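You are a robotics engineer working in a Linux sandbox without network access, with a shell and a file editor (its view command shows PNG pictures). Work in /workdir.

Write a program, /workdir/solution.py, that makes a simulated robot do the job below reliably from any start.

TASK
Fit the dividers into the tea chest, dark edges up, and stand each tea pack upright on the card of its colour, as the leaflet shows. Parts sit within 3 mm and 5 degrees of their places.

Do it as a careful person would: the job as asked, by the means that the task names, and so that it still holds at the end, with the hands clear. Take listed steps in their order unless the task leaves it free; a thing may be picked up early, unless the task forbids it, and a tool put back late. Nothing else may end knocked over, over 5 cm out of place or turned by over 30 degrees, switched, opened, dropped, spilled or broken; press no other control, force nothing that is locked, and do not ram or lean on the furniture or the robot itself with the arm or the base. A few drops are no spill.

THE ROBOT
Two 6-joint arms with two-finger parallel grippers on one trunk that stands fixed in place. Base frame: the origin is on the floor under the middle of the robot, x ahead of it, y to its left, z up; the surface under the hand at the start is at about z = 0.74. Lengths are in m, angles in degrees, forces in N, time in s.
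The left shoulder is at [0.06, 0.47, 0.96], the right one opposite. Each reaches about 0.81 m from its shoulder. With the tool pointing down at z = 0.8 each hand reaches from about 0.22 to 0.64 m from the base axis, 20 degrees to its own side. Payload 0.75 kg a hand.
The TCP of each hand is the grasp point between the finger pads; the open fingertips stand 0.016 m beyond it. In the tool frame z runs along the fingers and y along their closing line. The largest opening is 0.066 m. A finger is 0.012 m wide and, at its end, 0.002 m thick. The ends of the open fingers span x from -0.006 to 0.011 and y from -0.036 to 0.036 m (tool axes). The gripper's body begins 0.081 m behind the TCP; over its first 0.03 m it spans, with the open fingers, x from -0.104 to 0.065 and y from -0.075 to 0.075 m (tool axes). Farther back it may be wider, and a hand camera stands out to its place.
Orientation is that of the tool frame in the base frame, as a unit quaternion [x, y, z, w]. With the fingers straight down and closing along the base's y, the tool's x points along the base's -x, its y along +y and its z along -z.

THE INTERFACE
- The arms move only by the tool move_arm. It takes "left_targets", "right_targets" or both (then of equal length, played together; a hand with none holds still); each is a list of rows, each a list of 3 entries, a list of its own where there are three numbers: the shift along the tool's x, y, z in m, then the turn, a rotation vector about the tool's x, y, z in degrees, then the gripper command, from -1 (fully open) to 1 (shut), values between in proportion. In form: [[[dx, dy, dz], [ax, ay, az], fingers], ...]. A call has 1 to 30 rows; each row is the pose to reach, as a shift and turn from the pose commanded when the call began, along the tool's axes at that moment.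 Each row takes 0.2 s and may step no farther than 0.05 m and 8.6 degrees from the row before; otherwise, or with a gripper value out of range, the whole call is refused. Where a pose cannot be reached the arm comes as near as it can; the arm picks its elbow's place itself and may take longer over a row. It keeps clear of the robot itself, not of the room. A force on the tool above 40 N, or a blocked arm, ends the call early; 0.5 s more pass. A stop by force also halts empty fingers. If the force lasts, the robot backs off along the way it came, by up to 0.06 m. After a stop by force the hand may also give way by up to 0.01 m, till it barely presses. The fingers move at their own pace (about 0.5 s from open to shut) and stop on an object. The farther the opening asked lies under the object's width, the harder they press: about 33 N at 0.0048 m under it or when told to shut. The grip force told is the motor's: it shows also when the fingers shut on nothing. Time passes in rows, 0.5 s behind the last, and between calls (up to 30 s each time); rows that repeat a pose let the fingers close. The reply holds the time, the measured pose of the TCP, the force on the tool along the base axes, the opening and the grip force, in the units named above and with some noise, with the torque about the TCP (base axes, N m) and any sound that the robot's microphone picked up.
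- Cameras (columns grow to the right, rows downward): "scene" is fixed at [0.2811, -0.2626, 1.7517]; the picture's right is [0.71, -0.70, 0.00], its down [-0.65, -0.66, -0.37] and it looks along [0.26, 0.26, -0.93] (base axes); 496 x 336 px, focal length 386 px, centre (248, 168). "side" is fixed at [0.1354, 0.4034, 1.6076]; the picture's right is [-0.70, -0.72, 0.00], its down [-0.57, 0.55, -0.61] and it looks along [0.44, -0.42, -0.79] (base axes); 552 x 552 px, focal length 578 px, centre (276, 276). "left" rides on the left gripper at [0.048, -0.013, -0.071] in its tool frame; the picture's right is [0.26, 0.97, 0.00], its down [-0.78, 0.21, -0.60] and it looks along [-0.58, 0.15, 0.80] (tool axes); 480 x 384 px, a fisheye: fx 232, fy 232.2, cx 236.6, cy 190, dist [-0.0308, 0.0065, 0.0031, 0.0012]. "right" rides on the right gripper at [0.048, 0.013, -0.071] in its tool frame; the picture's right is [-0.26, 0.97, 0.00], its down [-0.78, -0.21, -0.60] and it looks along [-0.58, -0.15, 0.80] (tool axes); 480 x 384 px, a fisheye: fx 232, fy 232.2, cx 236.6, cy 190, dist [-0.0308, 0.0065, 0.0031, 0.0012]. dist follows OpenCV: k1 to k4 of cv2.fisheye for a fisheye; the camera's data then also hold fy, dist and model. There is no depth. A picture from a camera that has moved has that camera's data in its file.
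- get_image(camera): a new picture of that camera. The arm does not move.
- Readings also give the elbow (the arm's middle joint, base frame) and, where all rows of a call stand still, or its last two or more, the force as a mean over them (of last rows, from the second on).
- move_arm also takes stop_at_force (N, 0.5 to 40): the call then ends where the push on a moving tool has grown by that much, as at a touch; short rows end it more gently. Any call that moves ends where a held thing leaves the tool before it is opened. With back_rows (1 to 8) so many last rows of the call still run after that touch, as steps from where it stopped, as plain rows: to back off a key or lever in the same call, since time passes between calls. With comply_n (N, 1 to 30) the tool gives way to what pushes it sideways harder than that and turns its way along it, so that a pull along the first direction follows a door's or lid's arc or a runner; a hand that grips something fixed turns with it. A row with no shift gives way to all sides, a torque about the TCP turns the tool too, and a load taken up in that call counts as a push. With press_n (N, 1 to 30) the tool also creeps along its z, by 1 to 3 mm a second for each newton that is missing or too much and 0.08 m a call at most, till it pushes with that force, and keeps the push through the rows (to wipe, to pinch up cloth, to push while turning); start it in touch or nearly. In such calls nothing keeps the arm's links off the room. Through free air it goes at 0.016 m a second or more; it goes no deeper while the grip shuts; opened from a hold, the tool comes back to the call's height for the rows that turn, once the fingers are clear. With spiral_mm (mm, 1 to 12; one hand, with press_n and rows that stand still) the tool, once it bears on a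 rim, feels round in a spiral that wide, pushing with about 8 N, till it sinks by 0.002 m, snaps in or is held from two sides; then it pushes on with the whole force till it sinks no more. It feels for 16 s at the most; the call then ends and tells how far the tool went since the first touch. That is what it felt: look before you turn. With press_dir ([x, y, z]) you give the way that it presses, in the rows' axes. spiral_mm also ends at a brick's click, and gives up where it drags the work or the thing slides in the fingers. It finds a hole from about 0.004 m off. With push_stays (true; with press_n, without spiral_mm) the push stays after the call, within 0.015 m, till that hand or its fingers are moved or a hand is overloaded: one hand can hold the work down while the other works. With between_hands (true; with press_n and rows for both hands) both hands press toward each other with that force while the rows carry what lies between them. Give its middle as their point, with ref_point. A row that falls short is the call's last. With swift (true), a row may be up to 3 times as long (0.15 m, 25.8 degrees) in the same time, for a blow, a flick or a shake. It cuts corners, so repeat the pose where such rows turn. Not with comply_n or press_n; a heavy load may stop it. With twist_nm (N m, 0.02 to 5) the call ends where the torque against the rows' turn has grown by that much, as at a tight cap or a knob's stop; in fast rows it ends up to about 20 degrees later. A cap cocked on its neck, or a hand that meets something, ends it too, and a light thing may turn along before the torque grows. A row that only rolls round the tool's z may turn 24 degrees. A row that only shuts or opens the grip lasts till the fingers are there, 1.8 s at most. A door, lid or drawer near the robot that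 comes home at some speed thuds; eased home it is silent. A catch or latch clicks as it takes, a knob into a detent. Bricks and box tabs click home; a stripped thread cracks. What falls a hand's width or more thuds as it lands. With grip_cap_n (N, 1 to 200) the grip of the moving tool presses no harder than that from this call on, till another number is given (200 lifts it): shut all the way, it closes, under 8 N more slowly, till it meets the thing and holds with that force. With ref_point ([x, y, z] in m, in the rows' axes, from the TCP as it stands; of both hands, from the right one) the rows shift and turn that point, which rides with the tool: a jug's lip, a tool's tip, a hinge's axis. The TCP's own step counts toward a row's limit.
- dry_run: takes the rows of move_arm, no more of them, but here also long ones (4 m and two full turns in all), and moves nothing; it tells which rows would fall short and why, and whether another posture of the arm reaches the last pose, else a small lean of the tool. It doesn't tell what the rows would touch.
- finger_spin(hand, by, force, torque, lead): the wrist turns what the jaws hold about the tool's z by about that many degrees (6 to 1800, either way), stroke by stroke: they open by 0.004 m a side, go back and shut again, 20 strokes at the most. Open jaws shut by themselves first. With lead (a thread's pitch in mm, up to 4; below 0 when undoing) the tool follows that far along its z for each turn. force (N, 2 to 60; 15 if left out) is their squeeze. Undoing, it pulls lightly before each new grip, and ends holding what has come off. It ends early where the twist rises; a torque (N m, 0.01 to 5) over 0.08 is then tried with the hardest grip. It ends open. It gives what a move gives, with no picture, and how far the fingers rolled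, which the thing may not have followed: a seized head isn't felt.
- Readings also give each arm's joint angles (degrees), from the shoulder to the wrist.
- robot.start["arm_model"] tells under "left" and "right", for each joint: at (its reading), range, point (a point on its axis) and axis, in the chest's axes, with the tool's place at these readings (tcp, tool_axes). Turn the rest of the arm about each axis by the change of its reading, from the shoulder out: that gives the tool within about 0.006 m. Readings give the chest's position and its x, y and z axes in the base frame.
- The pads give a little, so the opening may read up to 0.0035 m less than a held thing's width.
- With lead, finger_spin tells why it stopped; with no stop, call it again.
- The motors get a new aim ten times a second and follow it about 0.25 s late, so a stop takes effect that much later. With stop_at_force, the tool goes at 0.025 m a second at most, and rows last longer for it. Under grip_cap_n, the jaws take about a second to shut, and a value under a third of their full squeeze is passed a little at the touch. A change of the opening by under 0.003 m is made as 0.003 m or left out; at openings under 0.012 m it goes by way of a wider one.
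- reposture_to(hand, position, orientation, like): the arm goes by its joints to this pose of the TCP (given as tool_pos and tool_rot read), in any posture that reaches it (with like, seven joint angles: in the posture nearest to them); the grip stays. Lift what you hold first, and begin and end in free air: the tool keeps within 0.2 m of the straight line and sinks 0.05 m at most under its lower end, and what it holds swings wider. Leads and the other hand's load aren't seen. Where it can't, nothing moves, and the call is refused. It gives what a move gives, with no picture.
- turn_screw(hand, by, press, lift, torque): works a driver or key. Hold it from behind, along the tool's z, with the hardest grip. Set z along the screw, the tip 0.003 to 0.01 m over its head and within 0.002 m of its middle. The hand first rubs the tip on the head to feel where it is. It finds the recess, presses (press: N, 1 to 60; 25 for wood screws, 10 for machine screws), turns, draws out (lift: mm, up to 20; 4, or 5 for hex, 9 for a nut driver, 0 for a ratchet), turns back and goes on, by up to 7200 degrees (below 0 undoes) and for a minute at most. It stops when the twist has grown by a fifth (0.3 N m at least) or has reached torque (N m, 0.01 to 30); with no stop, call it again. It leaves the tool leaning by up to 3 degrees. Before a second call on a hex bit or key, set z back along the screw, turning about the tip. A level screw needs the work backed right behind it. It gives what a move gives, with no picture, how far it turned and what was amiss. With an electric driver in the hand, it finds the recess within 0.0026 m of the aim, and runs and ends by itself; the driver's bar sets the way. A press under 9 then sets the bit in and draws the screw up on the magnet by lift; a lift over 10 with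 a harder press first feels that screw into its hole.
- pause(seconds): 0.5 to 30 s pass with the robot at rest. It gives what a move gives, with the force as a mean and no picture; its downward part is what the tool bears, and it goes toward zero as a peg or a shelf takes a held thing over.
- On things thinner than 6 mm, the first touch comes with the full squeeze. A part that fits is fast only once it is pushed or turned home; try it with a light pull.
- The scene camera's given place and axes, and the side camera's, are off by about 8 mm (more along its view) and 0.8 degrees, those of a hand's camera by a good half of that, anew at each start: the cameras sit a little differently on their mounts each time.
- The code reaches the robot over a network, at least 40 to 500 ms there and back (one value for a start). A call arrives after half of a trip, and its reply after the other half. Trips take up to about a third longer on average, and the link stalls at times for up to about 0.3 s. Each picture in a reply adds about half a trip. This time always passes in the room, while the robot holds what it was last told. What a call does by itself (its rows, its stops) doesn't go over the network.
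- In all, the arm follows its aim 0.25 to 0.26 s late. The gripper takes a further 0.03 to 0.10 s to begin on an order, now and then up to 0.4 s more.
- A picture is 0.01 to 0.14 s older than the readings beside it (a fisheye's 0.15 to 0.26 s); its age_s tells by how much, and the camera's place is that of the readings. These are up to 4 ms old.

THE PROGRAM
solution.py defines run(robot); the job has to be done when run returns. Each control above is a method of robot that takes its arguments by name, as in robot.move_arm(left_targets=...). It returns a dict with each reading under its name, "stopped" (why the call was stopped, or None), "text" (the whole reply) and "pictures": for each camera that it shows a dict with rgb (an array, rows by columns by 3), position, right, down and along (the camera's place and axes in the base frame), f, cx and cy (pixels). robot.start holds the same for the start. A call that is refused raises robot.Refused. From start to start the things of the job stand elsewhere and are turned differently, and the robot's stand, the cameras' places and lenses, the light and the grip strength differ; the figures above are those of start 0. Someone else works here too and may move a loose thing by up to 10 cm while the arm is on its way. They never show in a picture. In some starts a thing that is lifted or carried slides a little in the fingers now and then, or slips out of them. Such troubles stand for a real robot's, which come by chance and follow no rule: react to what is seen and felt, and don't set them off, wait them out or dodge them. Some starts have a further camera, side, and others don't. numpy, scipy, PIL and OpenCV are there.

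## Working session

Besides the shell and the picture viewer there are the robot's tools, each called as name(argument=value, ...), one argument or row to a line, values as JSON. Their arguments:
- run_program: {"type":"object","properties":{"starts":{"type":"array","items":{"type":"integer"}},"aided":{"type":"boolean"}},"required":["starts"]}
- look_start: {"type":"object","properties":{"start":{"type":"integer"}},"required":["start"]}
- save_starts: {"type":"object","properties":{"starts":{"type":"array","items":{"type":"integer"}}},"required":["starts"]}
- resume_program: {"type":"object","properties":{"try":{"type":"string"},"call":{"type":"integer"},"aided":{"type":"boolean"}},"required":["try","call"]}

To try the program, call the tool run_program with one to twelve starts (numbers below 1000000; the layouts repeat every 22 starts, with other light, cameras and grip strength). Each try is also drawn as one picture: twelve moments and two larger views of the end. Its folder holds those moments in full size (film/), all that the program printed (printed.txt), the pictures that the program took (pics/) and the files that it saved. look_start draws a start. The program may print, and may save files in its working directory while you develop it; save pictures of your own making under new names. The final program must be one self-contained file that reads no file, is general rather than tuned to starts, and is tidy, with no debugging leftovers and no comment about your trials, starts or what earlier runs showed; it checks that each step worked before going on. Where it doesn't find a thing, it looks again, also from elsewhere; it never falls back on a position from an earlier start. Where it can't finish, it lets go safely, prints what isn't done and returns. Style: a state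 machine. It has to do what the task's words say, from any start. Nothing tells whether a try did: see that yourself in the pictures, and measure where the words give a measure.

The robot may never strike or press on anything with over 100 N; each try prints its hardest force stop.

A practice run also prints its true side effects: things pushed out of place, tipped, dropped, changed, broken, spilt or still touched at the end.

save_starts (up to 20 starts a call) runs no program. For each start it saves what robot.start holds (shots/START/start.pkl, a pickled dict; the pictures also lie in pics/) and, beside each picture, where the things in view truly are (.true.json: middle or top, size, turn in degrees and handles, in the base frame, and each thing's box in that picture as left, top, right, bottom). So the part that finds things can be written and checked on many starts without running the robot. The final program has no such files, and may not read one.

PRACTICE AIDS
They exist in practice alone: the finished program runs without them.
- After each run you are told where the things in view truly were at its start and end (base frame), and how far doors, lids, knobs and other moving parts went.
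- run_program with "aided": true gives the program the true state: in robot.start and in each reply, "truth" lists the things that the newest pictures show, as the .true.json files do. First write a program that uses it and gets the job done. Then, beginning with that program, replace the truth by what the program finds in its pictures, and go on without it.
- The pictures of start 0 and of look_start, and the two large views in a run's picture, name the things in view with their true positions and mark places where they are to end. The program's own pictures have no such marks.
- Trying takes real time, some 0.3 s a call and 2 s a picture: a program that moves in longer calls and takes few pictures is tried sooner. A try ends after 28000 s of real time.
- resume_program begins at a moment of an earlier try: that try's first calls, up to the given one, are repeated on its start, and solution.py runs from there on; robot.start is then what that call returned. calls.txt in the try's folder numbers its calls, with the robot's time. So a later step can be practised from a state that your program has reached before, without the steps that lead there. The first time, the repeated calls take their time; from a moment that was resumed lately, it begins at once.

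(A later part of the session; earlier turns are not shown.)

```bash
cd /workdir && cat src/30* src/40*
```

```text
# ---------------------------------------------------------------- the parts (mm)

CHEST_X, CHEST_Y, CHEST_TOP = 86.0, 104.0, 59.2
WALL, LINING, LINING_TOP, FLOOR, FEET = 8.0, 3.8, 57.2, 11.0, 5.0
SLOT, PITCH, ROW = 9.4, 48.0, 39.0
CARD_X, CARD_Y = 28.2, 16.2
LONG, SHORT, THICKNESS, DIVIDER_TOP, NOTCH = 191.0, 155.0, 8.0, 46.0, 9.0
PACK = np.array([64.5, 34.5, 82.0])
HOLDER_X, HOLDER_Y, HOLDER_FLOOR, HOLDER_TOP, RAIL = 109.7, 59.8, 6.0, 17.8, 11.6
HOLDER_SLOTS = (-90.0, -30.0, 30.0, 90.0)
TRAY_X, TRAY_Y, TRAY_FLOOR, TRAY_TOP = 167.5, 135.0, 4.0, 12.0
COMPARTMENTS = [(x, k * PITCH) for x in (ROW, -ROW) for k in (1.5, 0.5, -0.5, -1.5)]
COLOURS = [*HUES, "white", "black"]

FINGER_PARTS = (
    [(8.3, 0, 16), (-1.5, 0, 15), (8.3, 1.5, 16), (17, 4, -27), (17, 20.5, -27), (-17, 4, -27), (-17, 20.5, -27)],
    [(17, 4, -27), (-17, 4, -27), (19, 36, -30), (-18, 36, -30), (23, 42, -42), (-23, 42, -42),
     (25, 34, -62), (-30, 34, -62), (25, 6, -62), (-30, 6, -62)])


def hand_points(opening):
    """Points on the outside of the fingers and of the gripper's body, in the tool frame."""
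    finger = [(x, y, 16 - up) for up in range(0, 43, 6)
              for x in (8.3 + 0.2 * up, 3.5, -1.2 - 0.37 * up) for y in (0, 1.4 + 0.44 * up)] + FINGER_PARTS[1]
    finger = np.add(finger, (0, opening / 2, 0))
    body = list(product(np.linspace(-104, 65, 7), np.linspace(-75, 75, 7), [-81]))
    return np.vstack([finger, finger * (1, -1, 1), body, *product((35, 65), (-30, 0, 30), [-64])]) * MM


def finger_shape(opening):
    shape = Shape()
    for sign in (-1, 1):
        def corner(x, y, z):
            return x, sign * (opening / 2 + y), z
        shape.line(corner(7.0, -0.05, 14.8), corner(-0.7, -0.1, 14.7), (0, sign, -1), "finger", 1.5)
        shape.line(corner(-1.19, -0.1, 14.72), corner(-22.68, 5.96, -44.0), (0.2, sign, 0), "finger", 3.0)
        shape.line(corner(8.27, 1.34, 16.0), corner(16.67, 19.89, -26.0), (-1, 0, 0), "finger", 3.0)
    return shape


def chest_shape(eye=None):
    shape = Shape()
    shape.box((-CHEST_X, -CHEST_Y, FEET), (CHEST_X, CHEST_Y, FLOOR))
    for angle in (0, 90, 180, 270):
        deep, wide, slots = (CHEST_Y, CHEST_X, [0]) if angle % 180 else (CHEST_X, CHEST_Y, [-PITCH, 0, PITCH])
        side, face = Shape(), deep - WALL - LINING
        side.box((deep - WALL, -wide, FEET), (deep, wide, CHEST_TOP))
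        contour = FEET if eye is not None and carry(turn("z", -angle), eye)[0] > deep * MM else CHEST_TOP
        side.line((deep, WALL - wide, contour), (deep, wide - WALL, contour), (-1, 0, 0), "dark")
        ends = [WALL + LINING - wide, *(y + s * SLOT / 2 for y in slots for s in (-1, 1)), wide - WALL - LINING]
        for start, end in zip(ends[::2], ends[1::2]):
            side.box((face, start, 0), (deep - WALL, end, LINING_TOP))
            side.rectangle(face, deep - WALL, start, end, LINING_TOP, "light", "xX")
        for y in slots:
            for sign in (-1, 1):
                edge = y + sign * SLOT / 2
                side.line((face, edge, FLOOR), (face, edge, LINING_TOP), (0, sign, 0), "light", 6.0)
                side.line((face, edge, LINING_TOP), (deep - WALL, edge, LINING_TOP), (0, sign, 0), "light")
        shape.add(side, turn("z", angle))
    for x, y in COMPARTMENTS:
        shape.rectangle(x - CARD_X, x + CARD_X, y - CARD_Y, y + CARD_Y, FLOOR + 0.3, "card", spacing=6.0)
    return shape


def divider_shape(length, eye=None):
    """A divider standing dark edge up: the long one notched on top, a short one underneath."""
    shape, half, side = Shape(), length / 2, THICKNESS / 2
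    notches = (-PITCH, 0, PITCH) if length == LONG else (0,)
    ends = [-half, *(x + s * NOTCH / 2 for x in notches for s in (-1, 1)), half]
    heights = (0, DIVIDER_TOP / 2) if length == LONG else (DIVIDER_TOP / 2, DIVIDER_TOP)
    shape.box((-half, -side, heights[0]), (half, side, heights[1]))
    for start, end in zip(ends[::2], ends[1::2]):
        shape.box((start, -side, 0), (end, side, DIVIDER_TOP))
        strip = start + 1, end - 1, 1 - side, side - 1, DIVIDER_TOP + 0.2, "strip"
        shape.rectangle(*strip, "yY", 2.5)
        shape.rectangle(*strip, "xX", 1.2)
    if eye is not None:
        near = np.copysign(side, eye[1])
        if abs(eye[1]) > (side + 4) * MM:
            shape.line((-half, near, 0), (half, near, 0), (0, 0, 1), "wood")
            for sign in (-1, 1):
                y = -near if sign * eye[0] > half * MM else near
                shape.line((sign * half, y, 0), (sign * half, y, DIVIDER_TOP), (-sign, -np.sign(y), 0), "wood")
    return shape


def holder_shape(eye=None):
    shape = Shape()
    shape.box((-HOLDER_X, -HOLDER_Y, 0), (HOLDER_X, HOLDER_Y, HOLDER_FLOOR))
    shape.rectangle(-HOLDER_X, HOLDER_X, RAIL - HOLDER_Y, HOLDER_Y - RAIL, HOLDER_FLOOR, "light", "xX", 3.0)
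    ends = [-HOLDER_X, *(x + s * RAIL / 2 for x in HOLDER_SLOTS for s in (-1, 1)), HOLDER_X]
    for sign in (-1, 1):
        for start, end in zip(ends[::2], ends[1::2]):
            inner, outer = sign * (HOLDER_Y - RAIL), sign * HOLDER_Y
            shape.box((start, inner, 0), (end, outer, HOLDER_TOP))
            shape.rectangle(start, end, inner, outer, HOLDER_TOP, "light", spacing=3.0)
    return shape


def tray_shape(eye=None):
    shape = Shape()
    shape.box((-TRAY_X, -TRAY_Y, 0), (TRAY_X, TRAY_Y, TRAY_FLOOR))
    for sign in (-1, 1):
        shape.box((sign * TRAY_X, -TRAY_Y, 0), (sign * (TRAY_X - 4), TRAY_Y, TRAY_TOP - 1))
        shape.box((-TRAY_X, sign * TRAY_Y, 0), (TRAY_X, sign * (TRAY_Y - 4), TRAY_TOP - 1))
    shape.rectangle(-TRAY_X, TRAY_X, 25 - TRAY_Y, TRAY_Y - 25, TRAY_TOP - 1, "tray", "xX")
    shape.rectangle(25 - TRAY_X, TRAY_X - 25, -TRAY_Y, TRAY_Y, TRAY_TOP - 1, "tray", "yY")
    return shape


def pack_shape(colour, eye=None):
    shape = Shape()
    shape.box(PACK * (-0.5, -0.5, 0), PACK * (0.5, 0.5, 1), eye, colour, colour + " crease", 2.5)
    return shape


def patch(half_x, half_y, z, band=None, at=(0, 0)):
    """Points that fill a level rectangle, or only a band along its border."""
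    points = grid((-half_x, half_x, -half_y, half_y), z, 2.0).reshape(-1, 3)
    if band:
        points = points[(abs(points[:, 0]) > half_x - band) | (abs(points[:, 1]) > half_y - band)]
    return (points + (*at, 0)) * MM


def chest_layers():
    return [("brown", 0.8, patch(CHEST_X, CHEST_Y, CHEST_TOP, 12)),
            ("brown", -0.8, patch(CHEST_X + 14, CHEST_Y + 14, CHEST_TOP, 12)),
            ("cool", 1.0, patch(CHEST_X - 16, CHEST_Y - 16, FLOOR)),
            ("table", -0.5, patch(CHEST_X, CHEST_Y, FLOOR))]


def holder_layers():
    return [("wood", 0.5, patch(HOLDER_X, HOLDER_Y, HOLDER_TOP)),
            ("wood", 0.5, patch(HOLDER_X, HOLDER_Y, HOLDER_TOP, 12)),
            ("wood", -0.8, patch(HOLDER_X + 24, HOLDER_Y + 24, HOLDER_TOP, 20))]


def tray_layers():
    return [("table", -1.0, patch(TRAY_X, TRAY_Y, TRAY_TOP, 24)),
            ("brown", 0.5, patch(TRAY_X, TRAY_Y, TRAY_TOP, 24)),
            ("table", 0.5, patch(TRAY_X + 20, TRAY_Y + 20, TRAY_TOP, 18))]


def pack_layers(colour, size=PACK):
    half_x, half_y, height = size * (0.5, 0.5, 1)
    body = 0.0 if colour == "white" else 0.3
    return [(colour, 1 - body, patch(half_x, half_y, height, 8)),
            (colour, body, patch(half_x, half_y, 0.3 * height)),
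            (colour, -0.8, patch(half_x + 10, half_y + 10, height, 8))]


# ---------------------------------------------------------------- the arms

FULL_OPENING = 66.0
FINGERTIPS = offset(3.5, 0, 16)
FINGER_WAIST = np.array([12.0, 0.0, -2.0]) * MM
DOWN = turn("y", 180)
JOINTS = [0, 1, 3, 4, 5, 6]


class Setback(Exception):
    """A step did not work out; the state machine decides how to go on."""


def leaning(degrees):
    """The tool with its fingertips at the origin, pointing down, its wrist tipped toward the camera's side (-x)."""
    return turn("y", -degrees) @ DOWN @ inverse(FINGERTIPS)


class Linkage:
    """Forward and inverse kinematics of one arm."""

    def __init__(self, start, side):
        model, base = start["arm_model"][side], np.array(start["chest position"])
        self.zero = np.array(model["at"])[JOINTS]
        self.limits = np.array(model["range"])[JOINTS]
        self.points = np.array(model["point"])[JOINTS] + base
        self.axes = unit(np.array(model["axis"])[JOINTS])
        self.tool = pose(orthonormal(model["tool_axes"]), model["tcp"] + base)
        self.shoulder, self.wrist = self.points[1], carry(inverse(self.tool), self.points[4])
        self.span = np.linalg.norm(self.points[[1, 4]] - self.points[2], axis=1).sum()

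    def forward(self, angles):
        frame, points, axes = np.eye(4), [], []
        rotations = Rotation.from_rotvec(self.axes * (angles - self.zero)[:, None], degrees=True).as_matrix()
        for point, axis, rotation in zip(self.points, self.axes, rotations):
            points.append(carry(frame, point))
            axes.append(frame[:3, :3] @ axis)
            frame = frame @ pose(rotation, point - rotation @ point)
        frame = frame @ self.tool
        return frame, np.radians(np.hstack([np.cross(axes, frame[:3, 3] - points), axes])).T

    def solve(self, target, angles):
        for _ in range(25):
            frame, jacobian = self.forward(angles)
            error = np.r_[target[:3, 3] - frame[:3, 3], to_vector(target @ inverse(frame))[3:]]
            if abs(error).max() < 1e-6:
                break
            step = np.linalg.solve(jacobian.T @ jacobian + 1e-9 * np.eye(6), jacobian.T @ error)
            angles = angles + step * min(1.0, 25.0 / abs(step).max())
        return angles

    def slack(self, target):
        """The degrees that the joints have to spare at a pose; below zero it is out of reach."""
        spare = 250 * (0.99 - np.linalg.norm(carry(target, self.wrist) - self.shoulder) / self.span)
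        if spare < 0:
            return spare - 20
        angles = self.solve(target, self.zero)
        return min(spare, *(angles - self.limits[:, 0]), *(self.limits[:, 1] - angles))


class Arm:
    """One arm with its gripper and camera; frame is the pose of its tool.

    The joints read off by a bias, which is found from pictures. Each joint also trails its command
    by a lag that depends on the way it last turned; the lags are learnt from the readings.
    """

    BIAS = 0.4, 0.4, 0.5, 2.5, 2.5, 2.5
    LEAST_TURN = np.array([0.03, 0.05, 0.08, 0.1, 0.12, 0.15])
    LEARNING = [0.45, 0.45, 0.45, 0.15, 0.15, 0.3], [0, 0.3, 0.3, 0.1, 0.1, 0]

    def __init__(self, robot, side):
        self.robot, self.side = robot, side
        self.sign = 1 if side == "left" else -1
        self.linkage = Linkage(robot.start, side)
        self.bias = np.zeros(6)
        self.lag = np.array([[0.2, 1.7, 0.9, 0.07, 0.03, 0.2], [-0.25, 0.25, 0.15, -0.07, -0.03, -0.2]])
        self.note(robot.start)
        self.command, self.opening = self.frame, FULL_OPENING
        self.told_mount = inverse(self.frame) @ View.told_place(robot.start["pictures"][side])
        self.mount, self.balance = self.told_mount, None

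    def read(self, reading, angles):
        self.angles = self.linkage.solve(reading, angles) + self.bias
        self.frame = self.linkage.forward(self.angles)[0]

    def note(self, reply):
        rotation = Rotation.from_quat(reply[f"{self.side}_tool_rot"]).as_matrix()
        self.read(pose(rotation, reply[f"{self.side}_tool_pos"]), np.array(reply[f"{self.side}_joint angles"])[JOINTS])
        self.width = reply[f"{self.side}_width"] / MM

    def send(self, commands, **options):
        fingers = float(np.clip(1 - 2 * self.opening / FULL_OPENING, -1, 1))
        for first in range(0, len(commands), 30):
            batch = commands[first:first + 30]
            steps = [to_vector(inverse(self.command) @ command) for command in batch]
            rows = [[step[:3].tolist(), np.degrees(step[3:]).tolist(), fingers] for step in steps]
            reply = self.robot.move_arm(**{f"{self.side}_targets": rows}, **options)
            self.note(reply)
            self.command = batch[-1]
            if reply["stopped"] or "out of reach" in reply["text"]:
                self.command = self.linkage.forward(self.angles - self.bias)[0]
                raise Setback(f"the {self.side} arm stopped: {reply['stopped'] or 'out of reach'}")

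    def move(self, *targets, pace=30.0, free=True):
        """Go through the targets in straight lines, at pace mm a row; free means that nothing is touched."""
        commands, start, angles, way = [self.command], self.frame, self.angles, np.zeros(6)
        for target in targets:
            if self.linkage.slack(target) < 0:
                raise Setback(f"the {self.side} arm does not reach {target[:3, 3].round(2)}")
            distance, angle = gap(start, target)
            count = int(max(distance / MM / pace, angle / min(7.0, pace / 3))) + 1
            for share in np.arange(1, count + 1) / count:
                following = self.linkage.solve(blend(start, target, share), angles)
                way = np.sign(following - angles) * (abs(following - angles) * count > self.LEAST_TURN)
                angles = following
                lag = self.lag.mean(0) + way * (self.lag[1] - self.lag[0]) / 2
                last, command = commands[-1], self.linkage.forward(angles - self.bias - lag)[0]
                parts = int(max(np.divide(gap(last, command), (0.048, 8.3)))) + 1
                commands += [blend(last, command, part / parts) for part in range(1, parts + 1)]
            start = target
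        self.send(commands[1:] + commands[-1:])
        if free:
            error = np.clip(self.angles - angles, -1, 1) * abs(way)
            self.lag += error * np.where(way * np.array([[-1], [1]]) > 0, *self.LEARNING)

    def miss(self, target, point=(0, 0, 0)):
        """How far (mm) a point of the tool frame is from where the target has it; height counts less."""
        return np.linalg.norm((carry(self.frame, point) - carry(target, point)) * (1, 1, 0.5)) / MM

    def settle(self, target, tolerance=1.0, point=(0, 0, 0), pace=10.0, tries=4):
        for _ in range(tries):
            if self.miss(target, point) > tolerance:
                self.move(target, pace=pace)

    def rise(self, millimetres, pace=15.0):
        self.move(offset(z=millimetres) @ self.frame, pace=pace)

    def relax(self):
        """Stop pushing."""
        self.move(self.frame, free=False)

    def grip(self, opening, force=None):
        self.opening = opening
        self.send([self.command] * 2, **({"grip_cap_n": force} if force else {}))

    def park(self):
        """Go to the side by the joints, which also makes the commanded pose known."""
        target, like = shift(0.22, self.sign * 0.62, 1.0) @ DOWN, np.zeros(7)
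        like[JOINTS] = self.linkage.solve(target, self.angles)
        self.note(self.robot.reposture_to(hand=self.side, position=target[:3, 3].tolist(), like=like.tolist(),
                                          orientation=Rotation.from_matrix(target[:3, :3]).as_quat().tolist()))
        self.command = target

    def picture(self):
        return self.robot.get_image(camera=self.side)["pictures"][self.side]

    def look(self):
        picture = self.picture()
        self.read(View.told_place(picture) @ inverse(self.told_mount), self.angles)
        view = View(picture, self.frame @ self.mount, self.balance)
        self.balance = view.balance
        for sign in (-1, 1):
            for part in FINGER_PARTS:
                view.cover(np.add(part, (0, self.width / 2, 0)) * (MM, sign * MM, MM), self.frame)
        return view

    def find_mount(self):
        """Find how the camera sits on the hand from the outline of the fingers."""
        frame, covariance, quality = np.eye(4), doubt((4, 4, 8), 0.45, self.told_mount), []
        for opening in (FULL_OPENING, 35.0):
            self.grip(opening)
            view = View(self.picture(), self.told_mount, np.ones(3))
            fit = Fit(view, lambda eye: finger_shape(self.width), frame, covariance)
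            frame, covariance = fit.frame, fit.covariance
            quality.append(fit.quality)
        self.mount, self.opening = inverse(frame) @ self.told_mount, FULL_OPENING
        return min(quality) > 0.66

    def correct(self, bias):
        self.bias, self.angles = self.bias + bias, self.angles + bias
        self.frame = self.linkage.forward(self.angles)[0]


def find_biases(arms, sightings):
    """Correct the arms by sightings (arm, angles, pose in the tool frame) of one thing; returns the thing's pose."""
    def thing(values):
        return shift(*values[12:14], TABLE) @ turn("z", values[14])

    def errors(values):
        biases = dict(zip(arms, values[:12].reshape(2, 6)))
        misses = [to_vector(seen @ inverse(thing(values)) @ arm.linkage.forward(angles + biases[arm])[0])
                  for arm, angles, seen in sightings]
        return np.r_[np.ravel(misses / np.repeat([0.7 * MM, np.radians(0.15)], 3)), values[:12] / np.tile(Arm.BIAS, 2)]

    result = least_squares(errors, np.r_[np.zeros(12), np.mean(BENCH[:2]), 0, 0])
    if abs(result.fun).max() > 10:
        raise Setback("the views of the chest do not agree")
    for arm, bias in zip(arms, result.x[:12].reshape(2, 6)):
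        arm.correct(bias)
    return thing(result.x)
```

```bash
cd /workdir && cat src/50* src/90*
```

```text
# ---------------------------------------------------------------- what is where

class Thing:
    """A thing and its pose. It moves along with its carrier: a hand, a tray, the holder or the chest."""

    def __init__(self, name, shape, layers=None, level=0.0):
        self.name, self.shape, self.layers = name, shape, layers
        self.level = TABLE + level * MM
        self.solid = shape(None)
        self.carrier, self.local = None, None

    @property
    def frame(self):
        return self.local if self.carrier is None else self.carrier.frame @ self.local

    @frame.setter
    def frame(self, frame):
        self.local = frame if self.carrier is None else inverse(self.carrier.frame) @ frame

    def ride(self, carrier):
        frame = self.frame
        self.carrier = carrier
        self.frame = frame

    def standing(self):
        return shift(*self.frame[:2, 3], self.level) @ turn("z", heading(self.frame))


class Divider(Thing):
    WIDTH, OPENING, RELEASE, FORCE, DEPTH = THICKNESS, 30.0, 18.0, 200, 24.0
    PLAY = (2, 1.5, 1), (2, 0.3, 1)

    def __init__(self, length, seat):
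        super().__init__("long divider" if length == LONG else "short divider", lambda eye: divider_shape(length, eye))
        self.length, self.seat = length, seat
        self.size = np.array([length, THICKNESS, DIVIDER_TOP])

    def hold(self, lean):
        return offset(-PITCH / 2, 0, DIVIDER_TOP - self.DEPTH) @ leaning(lean)


class Pack(Thing):
    WIDTH, OPENING, RELEASE, FORCE, DEPTH = PACK[1], 54.0, 39.0, 10, 25.0
    PLAY = (2, 2, 0.6), (0.3, 0.3, 2)

    def __init__(self, colour):
        super().__init__(f"{colour} pack", lambda eye: pack_shape(colour, eye), pack_layers(colour), TRAY_FLOOR)
        self.colour, self.seat, self.size = colour, None, PACK

    def hold(self, lean):
        return offset(0, 0, PACK[2] - self.DEPTH) @ leaning(lean)


def corners(half_x, half_y, height):
    return np.array([(x, y, z) for z in (0, height) for x in (-half_x, half_x) for y in (-half_y, half_y)]) * MM


class World:
    """The things of the job, and the ways to find them in pictures."""

    def __init__(self):
        self.chest = Thing("chest", chest_shape, chest_layers())
        self.holder = Thing("divider holder", holder_shape, holder_layers(), TRAY_FLOOR)
        self.divider_tray = Thing("divider tray", tray_shape, tray_layers())
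        self.tea_tray = Thing("tea tray", tray_shape, tray_layers())
        self.dividers = [Divider(LONG, offset(z=FLOOR) @ turn("z", -90)),
                         *(Divider(SHORT, offset(0, y, FLOOR)) for y in (0, -PITCH, PITCH))]
        self.packs = [Pack(colour) for colour in COLOURS]

    def survey(self, view):
        """Find everything roughly in a picture of the whole bench."""
        def find(thing, area, least, step):
            thing.frame, score = search(view, thing.layers, thing.level, area, range(-90, 90, step))
            if score < least:
                raise Setback(f"the {thing.name} was not found")

        find(self.chest, BENCH, 0.45, 3)
        view.cover(corners(CHEST_X, CHEST_Y, CHEST_TOP), self.chest.frame)
        find(self.holder, BENCH, 0.35, 3)
        find(self.divider_tray, around(self.holder.frame[:2, 3], 0.07), 0.0, 3)
        view.cover(corners(HOLDER_X, LONG / 2, HOLDER_FLOOR + DIVIDER_TOP), self.holder.frame)
        for pack in self.packs:
            find(pack, BENCH, 0.25, 10)
        find(self.tea_tray, around(np.median([pack.frame[:2, 3] for pack in self.packs], axis=0), 0.1), -1.0, 3)
        for divider, x in zip(self.dividers, HOLDER_SLOTS[::-1]):
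            divider.carrier, divider.local = self.holder, offset(x, 0, HOLDER_FLOOR) @ turn("z", -90)

    def fit(self, view, thing, frame, covariance):
        def outline(eye):
            shape = thing.shape(eye)
            for other in (self.chest, self.holder, *self.dividers, *self.packs):
                if other.carrier is thing:
                    shape.add(other.solid, other.local, edges=thing is self.holder)
                elif other is not thing and gap(frame, other.frame)[0] < 0.25:
                    shape.add(other.solid, inverse(frame) @ other.frame, edges=False)
            return shape

        return Fit(view, outline, frame, covariance)

    def locate(self, view, thing, rough=False):
        """Find a standing thing near its last place or, failing that, anywhere within 12 cm of it."""
        wide = doubt(12, 3) if rough else doubt((10, 10, 2), (0.6, 0.6, 8 if thing in self.packs else 3))
        start = thing.frame if rough else thing.standing()
        fits = [self.fit(view, thing, start, wide if rough else doubt(2, (0.5, 0.5, 1)))]
        if fits[0].quality < 0.75:
            fits.append(self.fit(view, thing, start, wide))
        if max(fit.quality for fit in fits) < 0.6:
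            headings = heading(start) + np.arange(-90, 90, 6)
            found, _ = search(view, thing.layers, thing.level, around(start[:2, 3], 0.12), headings)
            fits.append(self.fit(view, thing, found, wide))
        best = max(fits, key=lambda fit: fit.quality)
        if best.quality < 0.5:
            raise Setback(f"the {thing.name} is not to be seen")
        thing.frame = best.frame

    def follow_chest(self, view):
        """Keep track of the chest while a held part hides most of it."""
        fit = self.fit(view, self.chest, self.chest.frame, doubt((1, 1, 0.6), (0.15, 0.15, 0.4), offset(z=LINING_TOP)))
        if fit.found > 0.62 * fit.count:
            self.chest.frame = fit.frame
        elif fit.count > 50:
            self.locate(view, self.chest)

    def locate_seated(self, view, part):
        """Find a part that stands in the holder or in the chest."""
        if part.carrier is self.chest:
            self.follow_chest(view)
        else:
            self.locate(view, part.carrier)
        fit = self.fit(view, part, part.frame, doubt(*part.PLAY))
        if fit.quality < 0.5:
            raise Setback(f"the {part.name} is not in its place in the {part.carrier.name}")
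        part.frame = fit.frame

    def find(self, view, thing):
        (self.locate if thing.layers and thing.carrier is not self.chest else self.locate_seated)(view, thing)

    def locate_held(self, view, part):
        """Find how a part sits between the fingers, where it can slide and swing."""
        swing = np.degrees(np.arctan2(-part.local[2, 0], part.local[0, 0]))
        part.local = shift(part.local[0, 3], 0, part.local[2, 3]) @ turn("y", swing)
        tips = inverse(part.local) @ FINGERTIPS
        best = self.fit(view, part, part.frame, doubt((0.7, 0.3, 0.7), (0.4, 0.7, 0.4), tips))
        if best.quality < 0.8:
            slid = self.fit(view, part, offset(z=-5) @ part.frame, doubt((5, 0.4, 7), (0.7, 9, 0.7), tips))
            best = slid if slid.quality > best.quality + 0.1 else best
        if best.quality < 0.35:
            raise Setback(f"the {part.name} is not to be seen in the hand")
        part.frame = best.frame

    def read_cards(self, views):
        """Give each pack the compartment whose card has its colour; views are (view, pose of the chest)."""
        scores = np.zeros((len(COMPARTMENTS), len(self.packs)))
        for row, compartment in enumerate(COMPARTMENTS):
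            card = Shape().add(self.chest.solid, np.eye(4), edges=False)
            card.points, colours = patch(CARD_X - 4, CARD_Y - 4, FLOOR, at=compartment), []
            for view, frame in views:
                pixels = view.pixels(card.points, frame)[None]
                shown = card.visible(carry(inverse(frame), view.place[:3, 3])) & (view.sample(view.free, pixels)[0] > 0)
                colours.extend(view.sample(view.rgb, pixels)[0, shown])
            if not colours:
                raise Setback("a card is not to be seen")
            scores[row] = [likeness([colours], pack.colour).mean() for pack in self.packs]
        self.packs = [self.packs[index] for index in linear_sum_assignment(-scores)[1]]
        for pack, compartment in zip(self.packs, COMPARTMENTS):
            pack.seat = offset(*compartment, FLOOR)


# ---------------------------------------------------------------- the job

def clearance(chest, tray):
    """The gap (mm) between the chest and a tray at these poses."""
    border = carry(inverse(tray) @ chest, patch(CHEST_X + 1, CHEST_Y + 1, 0, 2))[:, :2] / MM
    beyond = abs(border) - (TRAY_X - 20, TRAY_Y - 20)
    return (np.linalg.norm(np.maximum(beyond, 0), axis=1) + np.minimum(beyond.max(1), 0)).min() - 20


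class Job:
    """The state machine: each state does one step, checks it, and returns the next state."""

    def __init__(self, robot):
        self.robot, self.world = robot, World()
        self.left, self.right = Arm(robot, "left"), Arm(robot, "right")
        self.arm, self.part, self.homes = None, None, {}

    def run(self):
        state = self.survey
        while state is not None:
            try:
                state = state()
            except Setback as setback:
                print(setback)
                state = None

    def use(self, arm):
        if self.arm not in (arm, None):
            self.arm.move(within_reach(self.arm, shift(z=max(0.0, CLEAR + 0.06 - self.arm.frame[2, 3])) @ self.arm.frame))
            self.arm.park()
        self.arm = arm
        return arm

    def view(self, thing, x, y, z, yaw, lean):
        """Look at a thing with the hand in use from this place near it; y and yaw count toward that arm's side."""
        arm = self.arm
        arm.opening = FULL_OPENING
        place = offset(x, arm.sign * y, z) @ turn("z", -arm.sign * yaw) @ leaning(lean)
        travel(arm, within_reach(arm, thing.standing() @ place))
        return arm.look()

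    def survey(self):
        self.left.park()
        self.right.park()
        self.world.survey(View(self.robot.get_image(camera="scene")["pictures"]["scene"]))
        return self.calibrate

    def calibrate(self):
        world, views = self.world, []
        for arm in (self.right, self.left):
            travel(self.use(arm), shift(0.33, arm.sign * 0.25, 0.92) @ turn("z", -arm.sign * 60) @ DOWN)
            if not arm.find_mount():
                raise Setback(f"the {arm.side} fingers are not to be seen")
            sightings = []
            for place in ((-160, 20, 120, 0, 5), (-150, 180, 150, 55, 0), (-70, 70, 220, 40, 15), (-20, 120, 140, 90, 10)):
                view = self.view(world.chest, *place)
                world.locate(view, world.chest, rough=True)
                sightings.append((arm.angles, inverse(arm.frame) @ world.chest.frame))
                views.append((view, world.chest.frame))
            if not arm.find_bias(sightings):
                raise Setback("the chest moved while it was measured")
            tray, things = (world.tea_tray, world.packs) if arm is self.right else (world.divider_tray, [world.holder])
            view = self.view(tray, -40, 0, 240, 0, 0)
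            for thing in (*things, tray):
                try:
                    world.locate(view, thing)
                except Setback as setback:
                    print(setback)
        world.read_cards(views)
        return self.bring_tray

    def slide_tray(self, goal):
        arm, holder = self.use(self.left), self.world.holder
        grasp(self.world, arm, holder, self.rim, 4.0, 24.0, 200, (80, 20))
        drag(self.world, arm, holder, self.rim, goal)

    def bring_tray(self):
        world, long = self.world, self.world.dividers[0]
        tool = offset(z=70) @ long.frame @ long.hold(5)
        pull = (within_reach(self.left, tool) - tool)[:2, 3]
        world.divider_tray.frame, world.holder.frame = world.divider_tray.standing(), world.holder.standing()
        world.divider_tray.ride(world.holder)
        if pull.any():
            self.rim = world.divider_tray.local @ offset(2 - TRAY_X, 0, TRAY_FLOOR + 1) @ turn("y", -8) @ turn("z", -90) @ leaning(0)
            self.homes[world.holder] = world.holder.standing()
            self.slide_tray(shift(*(pull + 0.02 * unit(pull))) @ world.holder.standing())
        return self.bring_chest

    def bring_chest(self):
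        world, chest = self.world, self.world.chest

        def merit(frame):
            slack = min(self.left.linkage.slack(frame @ offset(-PITCH / 2, -PITCH, 40) @ leaning(20)),
                        self.right.linkage.slack(frame @ offset(ROW, 1.5 * PITCH, 140) @ leaning(25)))
            return slack + min(0, *(clearance(frame, tray.frame) - 15 for tray in (world.tea_tray, world.divider_tray)))

        self.homes[chest] = chest.standing()
        goal = max((shift(WORK_X, y, TABLE) @ turn("z", 3) for y in np.arange(-0.08, 0.08, 0.005)), key=merit)
        arm = self.use(self.left if chest.frame[1, 3] > 0 else self.right)
        wall = offset((WALL + LINING) / 2 - CHEST_X, arm.sign * 13, CHEST_TOP - 18) @ turn("y", -8) @ turn("z", -90 * arm.sign)
        hold, _ = best_hold(arm, (chest.frame, goal), [wall @ leaning(lean) for lean in (5, 15, 25, 35)])
        grasp(world, arm, chest, hold, WALL + LINING, 34.0, 200, (70, 30))
        drag(world, arm, chest, hold, goal)
        return self.choose_part

    def choose_part(self):
        world = self.world
        self.part = next((part for part in world.dividers + world.packs if part.carrier is not world.chest), None)
        if self.part not in world.dividers and world.holder in self.homes:
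            return self.return_tray
        return self.return_chest if self.part is None else self.pick_part

    def pick_part(self):
        world, part = self.world, self.part
        seat = world.chest.frame @ part.seat
        if part in world.dividers:
            arm, leans, lift = self.use(self.left), (5, 10, 15, 20, 25), 72
        else:
            arm, leans, lift = self.use(self.right), range(10, 46, 4), 110
            if (part.frame[:2, 3] - arm.linkage.shoulder[:2]) @ part.frame[:2, 0] < 0:
                part.frame = part.frame @ turn("z", 180)
        frames = [offset(z=height) @ frame for frame in (part.frame, seat) for height in (0, 55)]
        hold, _ = best_hold(arm, frames, [part.hold(lean) for lean in leans])
        grasp(world, arm, part, hold, part.WIDTH, part.OPENING, part.FORCE, (part.DEPTH + 55, part.DEPTH + 12))
        part.ride(arm)
        arm.move(offset(z=25) @ arm.frame, within_reach(arm, offset(z=lift) @ arm.frame), pace=12.0)
        return self.fit_part

    def fit_part(self):
        world, arm, part = self.world, self.arm, self.part
        (DividerFitting if part in world.dividers else PackFitting)(world, arm, part).run()
        part.ride(world.chest)
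        release(arm, part.RELEASE, 60)
        return self.check_part

    def check_part(self):
        part = self.part
        part.local = part.seat
        self.arm.grip(FULL_OPENING)
        self.world.find(self.arm.look(), part)
        tops = np.array([(-0.5, 0, 1), (0.5, 0, 1)]) * part.size * MM
        print(part.name, ((carry(part.local, tops) - carry(part.seat, tops)) / MM).round(1).ravel())
        if part in self.world.dividers:
            part.local = part.seat
        return self.choose_part

    def return_tray(self):
        self.slide_tray(self.homes.pop(self.world.holder))
        return self.choose_part

    def return_chest(self):
        world, chest, home = self.world, self.world.chest, self.homes[self.world.chest]
        arm = self.use(self.left if home[1, 3] > 0 else self.right)
        push = offset(-CHEST_X - 5, 0, 45) @ leaning(20)
        world.locate(self.view(chest, -CHEST_X - 10, 0, 110, 0, 20), chest)
        arm.settle(chest.frame @ offset(-8, 0, 25) @ push, 3)
        arm.move(chest.frame @ offset(-8) @ push, pace=8.0)
        arm.move(within_reach(arm, home @ offset(-CHEST_X - 5, 0, 45) @ leaning(35)), pace=8.0, free=False)
        arm.move(offset(-10) @ arm.frame, offset(-30, 0, 80) @ arm.frame, pace=10.0, free=False)
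        self.use(None)


def run(robot):
    Job(robot).run()
```

```bash
cd /workdir && cat src/60*; cat devtail.py ed.py
```

```text
# ---------------------------------------------------------------- handling

CLEAR = TABLE + 0.13
WORK_X = 0.325
SEAT_DEPTH = LINING_TOP - FLOOR


def best_hold(arm, frames, holds):
    """The first hold that is reached with ease at all the frames, or else the one with the most slack."""
    slacks = [min(7.0, *(arm.linkage.slack(frame @ hold) for frame in frames)) for hold in holds]
    return holds[int(np.argmax(slacks))], max(slacks)


def within_reach(arm, target):
    """The target, drawn toward the shoulder as far as needed."""
    for _ in range(40):
        if arm.linkage.slack(target) < 4:
            target = shift(*unit(arm.linkage.shoulder[:2] - target[:2, 3]) * 0.008) @ target
    return target


def travel(arm, target, height=CLEAR, pace=40.0):
    """Go to the target, crossing the bench with the tool at this height or above."""
    def lifted(frame):
        return within_reach(arm, shift(z=max(0.0, height - frame[2, 3])) @ frame)

    arm.move(lifted(arm.frame), lifted(target), target, pace=pace)


def grasp(world, arm, thing, hold, width, opening, force, heights):
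    """Come down on a thing from the heights (mm), looking at each of them, and shut the fingers on it."""
    arm.opening = opening
    travel(arm, within_reach(arm, offset(z=heights[0]) @ thing.frame @ hold))
    world.find(arm.look(), thing)
    for height, tolerance in ((heights[1], 3.0), (0, 2.0)):
        target = offset(z=height) @ thing.frame @ hold
        arm.settle(target, tolerance - 0.7)
        world.find(arm.look(), thing)
        if arm.miss(offset(z=height) @ thing.frame @ hold) > 15:
            raise Setback(f"the {thing.name} has moved")
        arm.settle(offset(z=height) @ thing.frame @ hold, tolerance)
    arm.grip(0.0, force)
    if abs(arm.width - width) > 4.5:
        raise Setback(f"the fingers missed the {thing.name}")


def release(arm, opening, rise):
    arm.grip(opening)
    arm.rise(rise, pace=8.0)


def drag(world, arm, thing, hold, goal):
    """Slide a thing that is held by its wall to the goal."""
    target = goal @ inverse(thing.standing()) @ arm.frame
    aim = target
    for _ in range(3):
        if np.linalg.norm((target - arm.frame)[:2, 3]) > 5 * MM:
            arm.move(aim, pace=10.0, free=False)
            aim = shift(*np.clip((target - arm.frame)[:2, 3], -0.025, 0.025)) @ aim
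    thing.frame = shift(*(arm.frame - target)[:2, 3]) @ goal
    arm.relax()
    release(arm, 30.0, 70)
    world.locate(arm.look(), thing)


class Fitting:
    """A part in a hand on its way into its seat; poses are the part's, measured from that seat."""

    def __init__(self, world, arm, part):
        self.world, self.arm, self.part = world, arm, part

    def tool(self, place):
        return self.world.chest.frame @ self.part.seat @ place @ inverse(self.part.local)

    def place(self):
        return inverse(self.world.chest.frame @ self.part.seat) @ self.part.frame

    def look(self):
        if self.arm.width < self.part.WIDTH - 5:
            raise Setback(f"the {self.part.name} has slipped out")
        view = self.arm.look()
        self.world.locate_held(view, self.part)
        self.world.follow_chest(view)

    def settle(self, place, tolerance, point=(0, 0, 0)):
        self.arm.settle(self.tool(place), tolerance, carry(self.part.local, point), pace=6.0)

    def feel(self, *places, pace=2.0):
        self.arm.move(*map(self.tool, places), pace=pace, free=False)

    def stir(self, top, bottom, radius):
        """Go down in small circles, so that edges that meet slip past each other."""
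        angles = np.radians(np.arange(0, 720, 45))
        self.feel(*(offset(radius * np.cos(angle), radius * np.sin(angle), height)
                    for angle, height in zip(angles, np.linspace(top, bottom, len(angles)))), offset(z=bottom))


class DividerFitting(Fitting):
    """One lower corner goes into its slot first; then the divider swings down into the other."""

    ENTRY = SEAT_DEPTH - 10

    def cornered(self, x, y, z, lift, swing=0.0):
        """The near lower corner at x, y, z, the far one higher by lift and aside by swing (all in mm)."""
        half = self.part.length / 2
        pitch, yaw = np.degrees(np.arcsin(np.array([lift, swing]) / self.part.length))
        return offset(x - half, y, z) @ turn("z", yaw) @ turn("y", -pitch) @ offset(half)

    def ends(self):
        """How far the two lower corners are from their seats, in mm."""
        points = np.outer((-0.5, 0.5), (self.part.length * MM, 0, 0))
        return (carry(self.place(), points) - points) / MM

    def run(self):
        above = self.cornered(10, 0, SEAT_DEPTH + 20, 32)
        travel(self.arm, self.tool(above), CLEAR, pace=25.0)
        self.look()
        self.settle(above, 2.0)
        self.enter_near_slot()
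        self.enter_far_slot()
        self.push_home()

    def enter_near_slot(self):
        for reach in (1.5, 3.0, 4.5):
            self.settle(self.cornered(10, 0, self.ENTRY, 32), 1.0, (-self.part.length / 2 * MM, 0, 0))
            path = ((3, 0), (1, reach), (0, -reach), (-1, reach / 2), (-1, 0))
            self.feel(*(self.cornered(x, y, self.ENTRY, 32) for x, y in path))
            self.look()
            if self.ends()[0, 0] < 3.3 and abs(self.ends()[0, 1]) < 2:
                return
        raise Setback(f"the {self.part.name} does not enter its first slot")

    def enter_far_slot(self):
        for reach in (2.0, 3.5, 5.0):
            path = ((12, 0), (8, 0), (7, reach), (5, -reach), (4, reach / 2), (2, 0))
            self.feel(*(self.cornered(-1.5, 0, self.ENTRY, lift, swing) for lift, swing in path))
            self.look()
            if self.ends()[:, 2].max() < SEAT_DEPTH - 3:
                return
        raise Setback(f"the {self.part.name} does not enter its second slot")

    def push_home(self):
        self.feel(offset(z=self.ENTRY - 2), offset(z=14), pace=3.0)
        for radius in (0.0, 1.5, 2.5, 3.5):
            height = self.ends()[:, 2].mean()
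            if radius or height > 19:
                self.stir(height - 3, height - 10, max(radius, 1.5))
            if self.ends()[:, 2].mean() < 19:
                self.feel(offset(z=-4), pace=3.0)
            self.look()
            if self.ends()[:, 2].mean() < 2:
                return self.arm.relax()
        raise Setback(f"the {self.part.name} does not go home")


class PackFitting(Fitting):
    def run(self):
        travel(self.arm, within_reach(self.arm, self.tool(offset(-8, -8, PACK[2] + 14))), self.arm.frame[2, 3], pace=25.0)
        self.look()
        self.enter()
        self.centre()

    def enter(self):
        for _ in range(4):
            self.settle(offset(z=SEAT_DEPTH + 9), 1.5)
            self.look()
            self.settle(offset(z=SEAT_DEPTH + 7), 1.2)
            self.feel(offset(z=SEAT_DEPTH - 12), pace=4.0)
            if self.place()[2, 3] > (SEAT_DEPTH - 5) * MM:
                self.stir(SEAT_DEPTH - 3, SEAT_DEPTH - 12, 2.5)
            self.look()
            if self.place()[2, 3] < (SEAT_DEPTH - 5) * MM:
                return
        raise Setback(f"the {self.part.name} does not enter its compartment")

    def centre(self):
        """Lower the pack till it nearly stands, or till the fingers fill the gap to a neighbour."""
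        height = 2.0
        if any(pack.carrier is self.world.chest and gap(pack.seat, self.part.seat)[0] < 1.1 * PITCH * MM
               for pack in self.world.packs):
            height = max(height, PACK[2] - carry(inverse(self.part.local), FINGER_WAIST)[2] / MM)
        self.feel(offset(z=height + 3), pace=5.0)
        for _ in range(3):
            self.look()
            self.settle(offset(z=height), 0.8)
            if np.linalg.norm(self.place()[:2, 3]) < 1.2 * MM:
                return


# ---- development recorder
import pickle as _pickle, traceback as _tb
class _Rec:
    def __init__(s,r):
        s.r=r; s.start=r.start; s.Refused=r.Refused; s.log=[('start',{},s.slim(r.start))]
    def slim(s,rep):
        rep=dict(rep); rep['pictures']={k:{**d,'rgb':cv2.imencode('.png',d['rgb'])[1]} for k,d in rep.get('pictures',{}).items()}; return rep
    def __getattr__(s,name):
        def call(**kw):
            try: rep=getattr(s.r,name)(**kw)
            except s.r.Refused as e:
                s.log.append((name,kw,str(e))); raise
            s.log.append((name,kw,s.slim(rep))); return rep
        return call
_run=run
def run(robot):
    global REC
    REC=_Rec(robot)
    try: _run(REC)
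    finally: _pickle.dump(REC.log,open('log.pkl','wb'))
import glob
def rep(a,b,n=1):
    hits=[f for f in sorted(glob.glob('/workdir/src/*.py')) if a in open(f).read()]
    c=sum(open(f).read().count(a) for f in hits)
    assert c>=1 and (n is None or c==n),(c,a)
    for f in hits:
        s=open(f).read(); open(f,'w').write(s.replace(a,b))
def between(a,b,new):
    """replace from the start of a up to (not including) b"""
    hits=[f for f in sorted(glob.glob('/workdir/src/*.py')) if a in open(f).read()]; assert len(hits)==1,(hits,a)
    s=open(hits[0]).read(); assert s.count(a)==1,a; i=s.index(a); j=len(s) if b is None else s.index(b,i+1); open(hits[0],'w').write(s[:i]+new+s[j:])
```

```bash
cd /workdir && cat trace.py replay.py cmp.py tr.sh trall.sh show.py; ls runs | tail -20
```

```text
"""trace.py RUN: replay a try, write runs/RUN/trace.txt and annotated pictures to /tmp/tr/RUN/NNNN.jpg"""
import sys,os,replay,lib,traceback
from lib import np,cv2,fmt
def trace(run,hook=None):
    ns,rob=replay.load(run); out=open(f'/workdir/runs/{run}/trace.txt','w') if os.access(f'/workdir/runs/{run}',os.W_OK) else open(f'/tmp/{run}.txt','w'); d=f'/tmp/tr/{run}'; os.makedirs(d,exist_ok=True)
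    def P(*a): print(f'{rob.i:4d}',*a,file=out)
    ns['print']=lambda *a:P('PRINT',*a); inv=ns['inverse']; st={'fit':None}
    def wrap(cls,name,before=None,after=None):
        if cls is None: f=ns[name]
        elif name in ns[cls].__dict__: f=getattr(ns[cls],name)
        else: return
        def g(*a,**k):
            if before: before(*a,**k)
            r=f(*a,**k)
            if after: after(r,*a,**k)
            return r
        g.__name__=name
        if cls is None: ns[name]=g
        else: setattr(ns[cls],name,g)
    def afit(f,w,view,thing,frame,cov,*a,**k):
        P(f'      fit {thing.name} q={f.quality:.2f} n={f.count} d=',fmt(inv(frame)@f.frame))
        if not hasattr(view,'fits'): view.fits={}; view.i=rob.i
        if thing not in view.fits or f.quality>=view.fits[thing].quality: view.fits[thing]=f
        im=lib.canvas(view,2,mask=False)
        for g in view.fits.values(): lib.drawfit(im,g)
        cv2.putText(im,f'{view.i} '+' '.join(f'{t.name[:6]} {g.quality:.2f}' for t,g in view.fits.items()),(5,25),0,0.8,(0,255,255),2)
        cv2.imwrite(f'{d}/{view.i:04d}.jpg',im,[1,92])
    wrap('World','fit',after=afit)
    def amove(r,arm,*t,**k):
        e=ns['to_vector'](arm.frame@inv(t[-1])); rep=rob.log[rob.i][2]; F=st['fit']; x=''
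        if F and F.part.carrier is arm: x='  at '+(str(F.ends().ravel().round(1)) if hasattr(F,'ends') else fmt(F.place()))
        P(f"   {'move' if k.get('free',True) else 'FEEL'} {arm.side[0]} {(t[-1][:3,3]*1e3).round(0)} err {((arm.frame-t[-1])[:3,3]*1e3).round(1)} {np.degrees(e[3:]).round(1)} w={arm.width:.1f} F={rep[arm.side+'_ft_force']}{x}")
    wrap('Arm','move',after=amove)
    def asend(r,arm,*a,**k):
        t=rob.log[rob.i][2]['text']
        for l in t.split('\n'):
            if not any(l.startswith(p) for p in('time','left_','right_','chest ','truth','left joints','right joints')) and l.strip() and l not in st: st[l]=1; P('TEXT',l[:200])
    wrap('Arm','send',after=asend)
    wrap('Arm','grip',after=lambda r,arm,*a:P('   grip',a,'w=%.1f'%arm.width))
    wrap('Arm','find_bias',after=lambda r,arm,*a:P('   bias',r,arm.bias))
    wrap('Arm','find_mount',after=lambda r,arm,*a:P('   mount',r,fmt(arm.mount@inv(arm.told_mount))))
    def aheld(r,w,view,part):
        d=ns['to_vector'](inv(st['held'])@part.local)
        if abs(d[:3]).max()>.003 or abs(d[3:]).max()>.04: P('   SLID',part.name,fmt(inv(st['held'])@part.local))
    wrap('World','locate_held',before=lambda w,v,part:st.update(held=part.local),after=aheld)
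    wrap('Fitting','__init__',after=lambda r,F,*a:st.update(fit=F))
    wrap('Fitting','look',after=lambda r,F,*a,**k:P('   SEEN',F.ends().ravel().round(1) if hasattr(F,'ends') else '',fmt(F.place())))
    for cls in('DividerFitting','PackFitting'):
        for n,f in list(ns[cls].__dict__.items()):
            if callable(f) and n not in('cornered','ends'): wrap(cls,n,before=lambda *a,n=n,**k:P('  >',n))
    for n,f in list(ns['Job'].__dict__.items()):
        if callable(f) and f.__code__.co_argcount==1 and n!='run': wrap('Job',n,before=lambda j,n=n:P('STATE',n,j.part and j.part.name,'t=%.0f'%rob.time))
    if hook: hook(ns,rob,wrap,P)
    try: replay.play(ns,rob)
    except Exception: P(traceback.format_exc())
    out.close(); return out.name
if __name__=='__main__':
    for r in sys.argv[1:]: print(trace(r))
"""Re-run a try's own program on its recorded replies, with hooks."""
import lib, glob, re
from lib import np
class Done(BaseException): pass
class Replay:
    class Refused(Exception): pass
    def __init__(s,run):
        s.log=lib.loadlog(run); s.start=s.log[0][2]; s.i=0; s.truth={}; s.time=0
    def __getattr__(s,name):
        def call(**kw):
            s.i+=1
            if s.i>=len(s.log): raise Done('end')
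            n,k,rep=s.log[s.i]
            if n!=name: raise Done(f'diverged at {s.i}')
            if isinstance(rep,str): raise s.Refused(rep)
            s.time=rep.get('time',s.time)
            return rep
        return call
def load(run):
    f=glob.glob(f'/workdir/runs/{run}/solution.py')[0]; ns={'__name__':'sol'}
    exec(compile(open(f).read().split('# ---- development recorder')[0],f,'exec'),ns); return ns,Replay(run)
def play(ns,rob):
    try: ns['run'](rob)
    except Done as e: print('replay:',e)
"""cmp.py RUN...: true errors of the parts in the chest (from the truth in aided replies)"""
import sys,pickle,numpy as np,re
np.set_printoptions(suppress=True,precision=1,linewidth=200)
C=dict(zip('black blue green yellow red orange purple white'.split(),[(x,k*48) for x in(39,-39) for k in(1.5,.5,-.5,-1.5)]))
def errors(run):
    L=pickle.load(open(f'runs/{run}/log.pkl','rb')); E={}
    for n,kw,r in L:
        T=isinstance(r,dict) and r['pictures'] and r.get('truth')
        ch=T and [t for t in T if t['name']=='tea chest']
        if not ch: continue
        ch=ch[0]; ds=[t for t in T if 'divider' in t['name'] and abs(t['centre'][2]-.774)<1e-4]
        yaw=np.mean([ch['yaw']+90]+[(t['yaw']+45)%90-45 for t in ds]); a=np.radians(yaw); R=np.array([[np.cos(a),np.sin(a)],[-np.sin(a),np.cos(a)]])
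        for t in T:
            c=t['name'].split()[0]
            if c in C and abs(t['centre'][2]-.792)<1e-4:
                E.setdefault(c,{})[tuple(ch['centre'])]=R@(np.array(t['centre'])-ch['centre'])[:2]*1e3-C[c]
    return {c:np.mean(list(e.values()),0) for c,e in E.items()}
A=[]
for run in sys.argv[1:] if __name__=='__main__' else []:
    E=errors(run)
    V={m[0]:np.array(m[1].split(),float)[:2] for m in re.findall(r'(\w+) pack \[(.*)\]',open(f'runs/{run}/printed.txt').read())}
    print(run,' '.join(f"{c[:3]}{e}" for c,e in E.items()))
    A+=[(*(V[c]-e),*e) for c,e in E.items() if c in V]
A=np.array(A)
if len(A): print('vision-truth, truth: mean',A.mean(0),'sd',A.std(0))
#!/bin/bash
# tr.sh RUN from to [grep]
f=/workdir/runs/$1/trace.txt; [ -f $f ] || f=/tmp/$1.txt; [ -f $f ] || f=$(cd /workdir; python3 trace.py $1)
awk -v a=$2 -v b=$3 '$1>=a && $1<=b || $1!~/^[0-9]+$/' $f | sed 's/  */ /g; s/\[ /[/g; s/ \]/]/g' | grep -E "${4:-.}" | cut -c1-160
#!/bin/bash
# trall.sh NNN: trace all tries of a run, two at a time
cd /workdir; ls runs | grep "^$1" | OMP_NUM_THREADS=1 OPENBLAS_NUM_THREADS=1 xargs -P2 -n1 python3 trace.py > /dev/null
"""show.py RUN cols scale i j k...: montage of annotated (or raw) pictures"""
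import sys,os,cv2,pickle
from mont import mont
run=sys.argv[1]; L=None; ims=[]
for a in sys.argv[4:]:
    raw=a.endswith('r'); i=int(a.rstrip('r')); f=f'/tmp/tr/{run}/{i:04d}.jpg'
    if os.path.exists(f) and not raw: ims.append(cv2.imread(f)); continue
    L=L or pickle.load(open(f'/workdir/runs/{run}/log.pkl','rb'))
    im=cv2.resize(cv2.imdecode(list(L[i][2]['pictures'].values())[0]['rgb'],1)[:,:,::-1],None,fx=2,fy=2,interpolation=cv2.INTER_CUBIC); cv2.putText(im,str(i),(5,25),0,0.8,(0,255,255),2); ims.append(im)
mont(ims,'/workdir/v/m.png',int(sys.argv[2]),float(sys.argv[3]))
010_start11
011_start1
011_start11
012_start0
013_start5
014_start5
015_start5
016_start5
017_start0
017_start1
017_start2
017_start5
018_start0
018_start10
018_start3
018_start4
018_start6
018_start7
018_start8
018_start9
```

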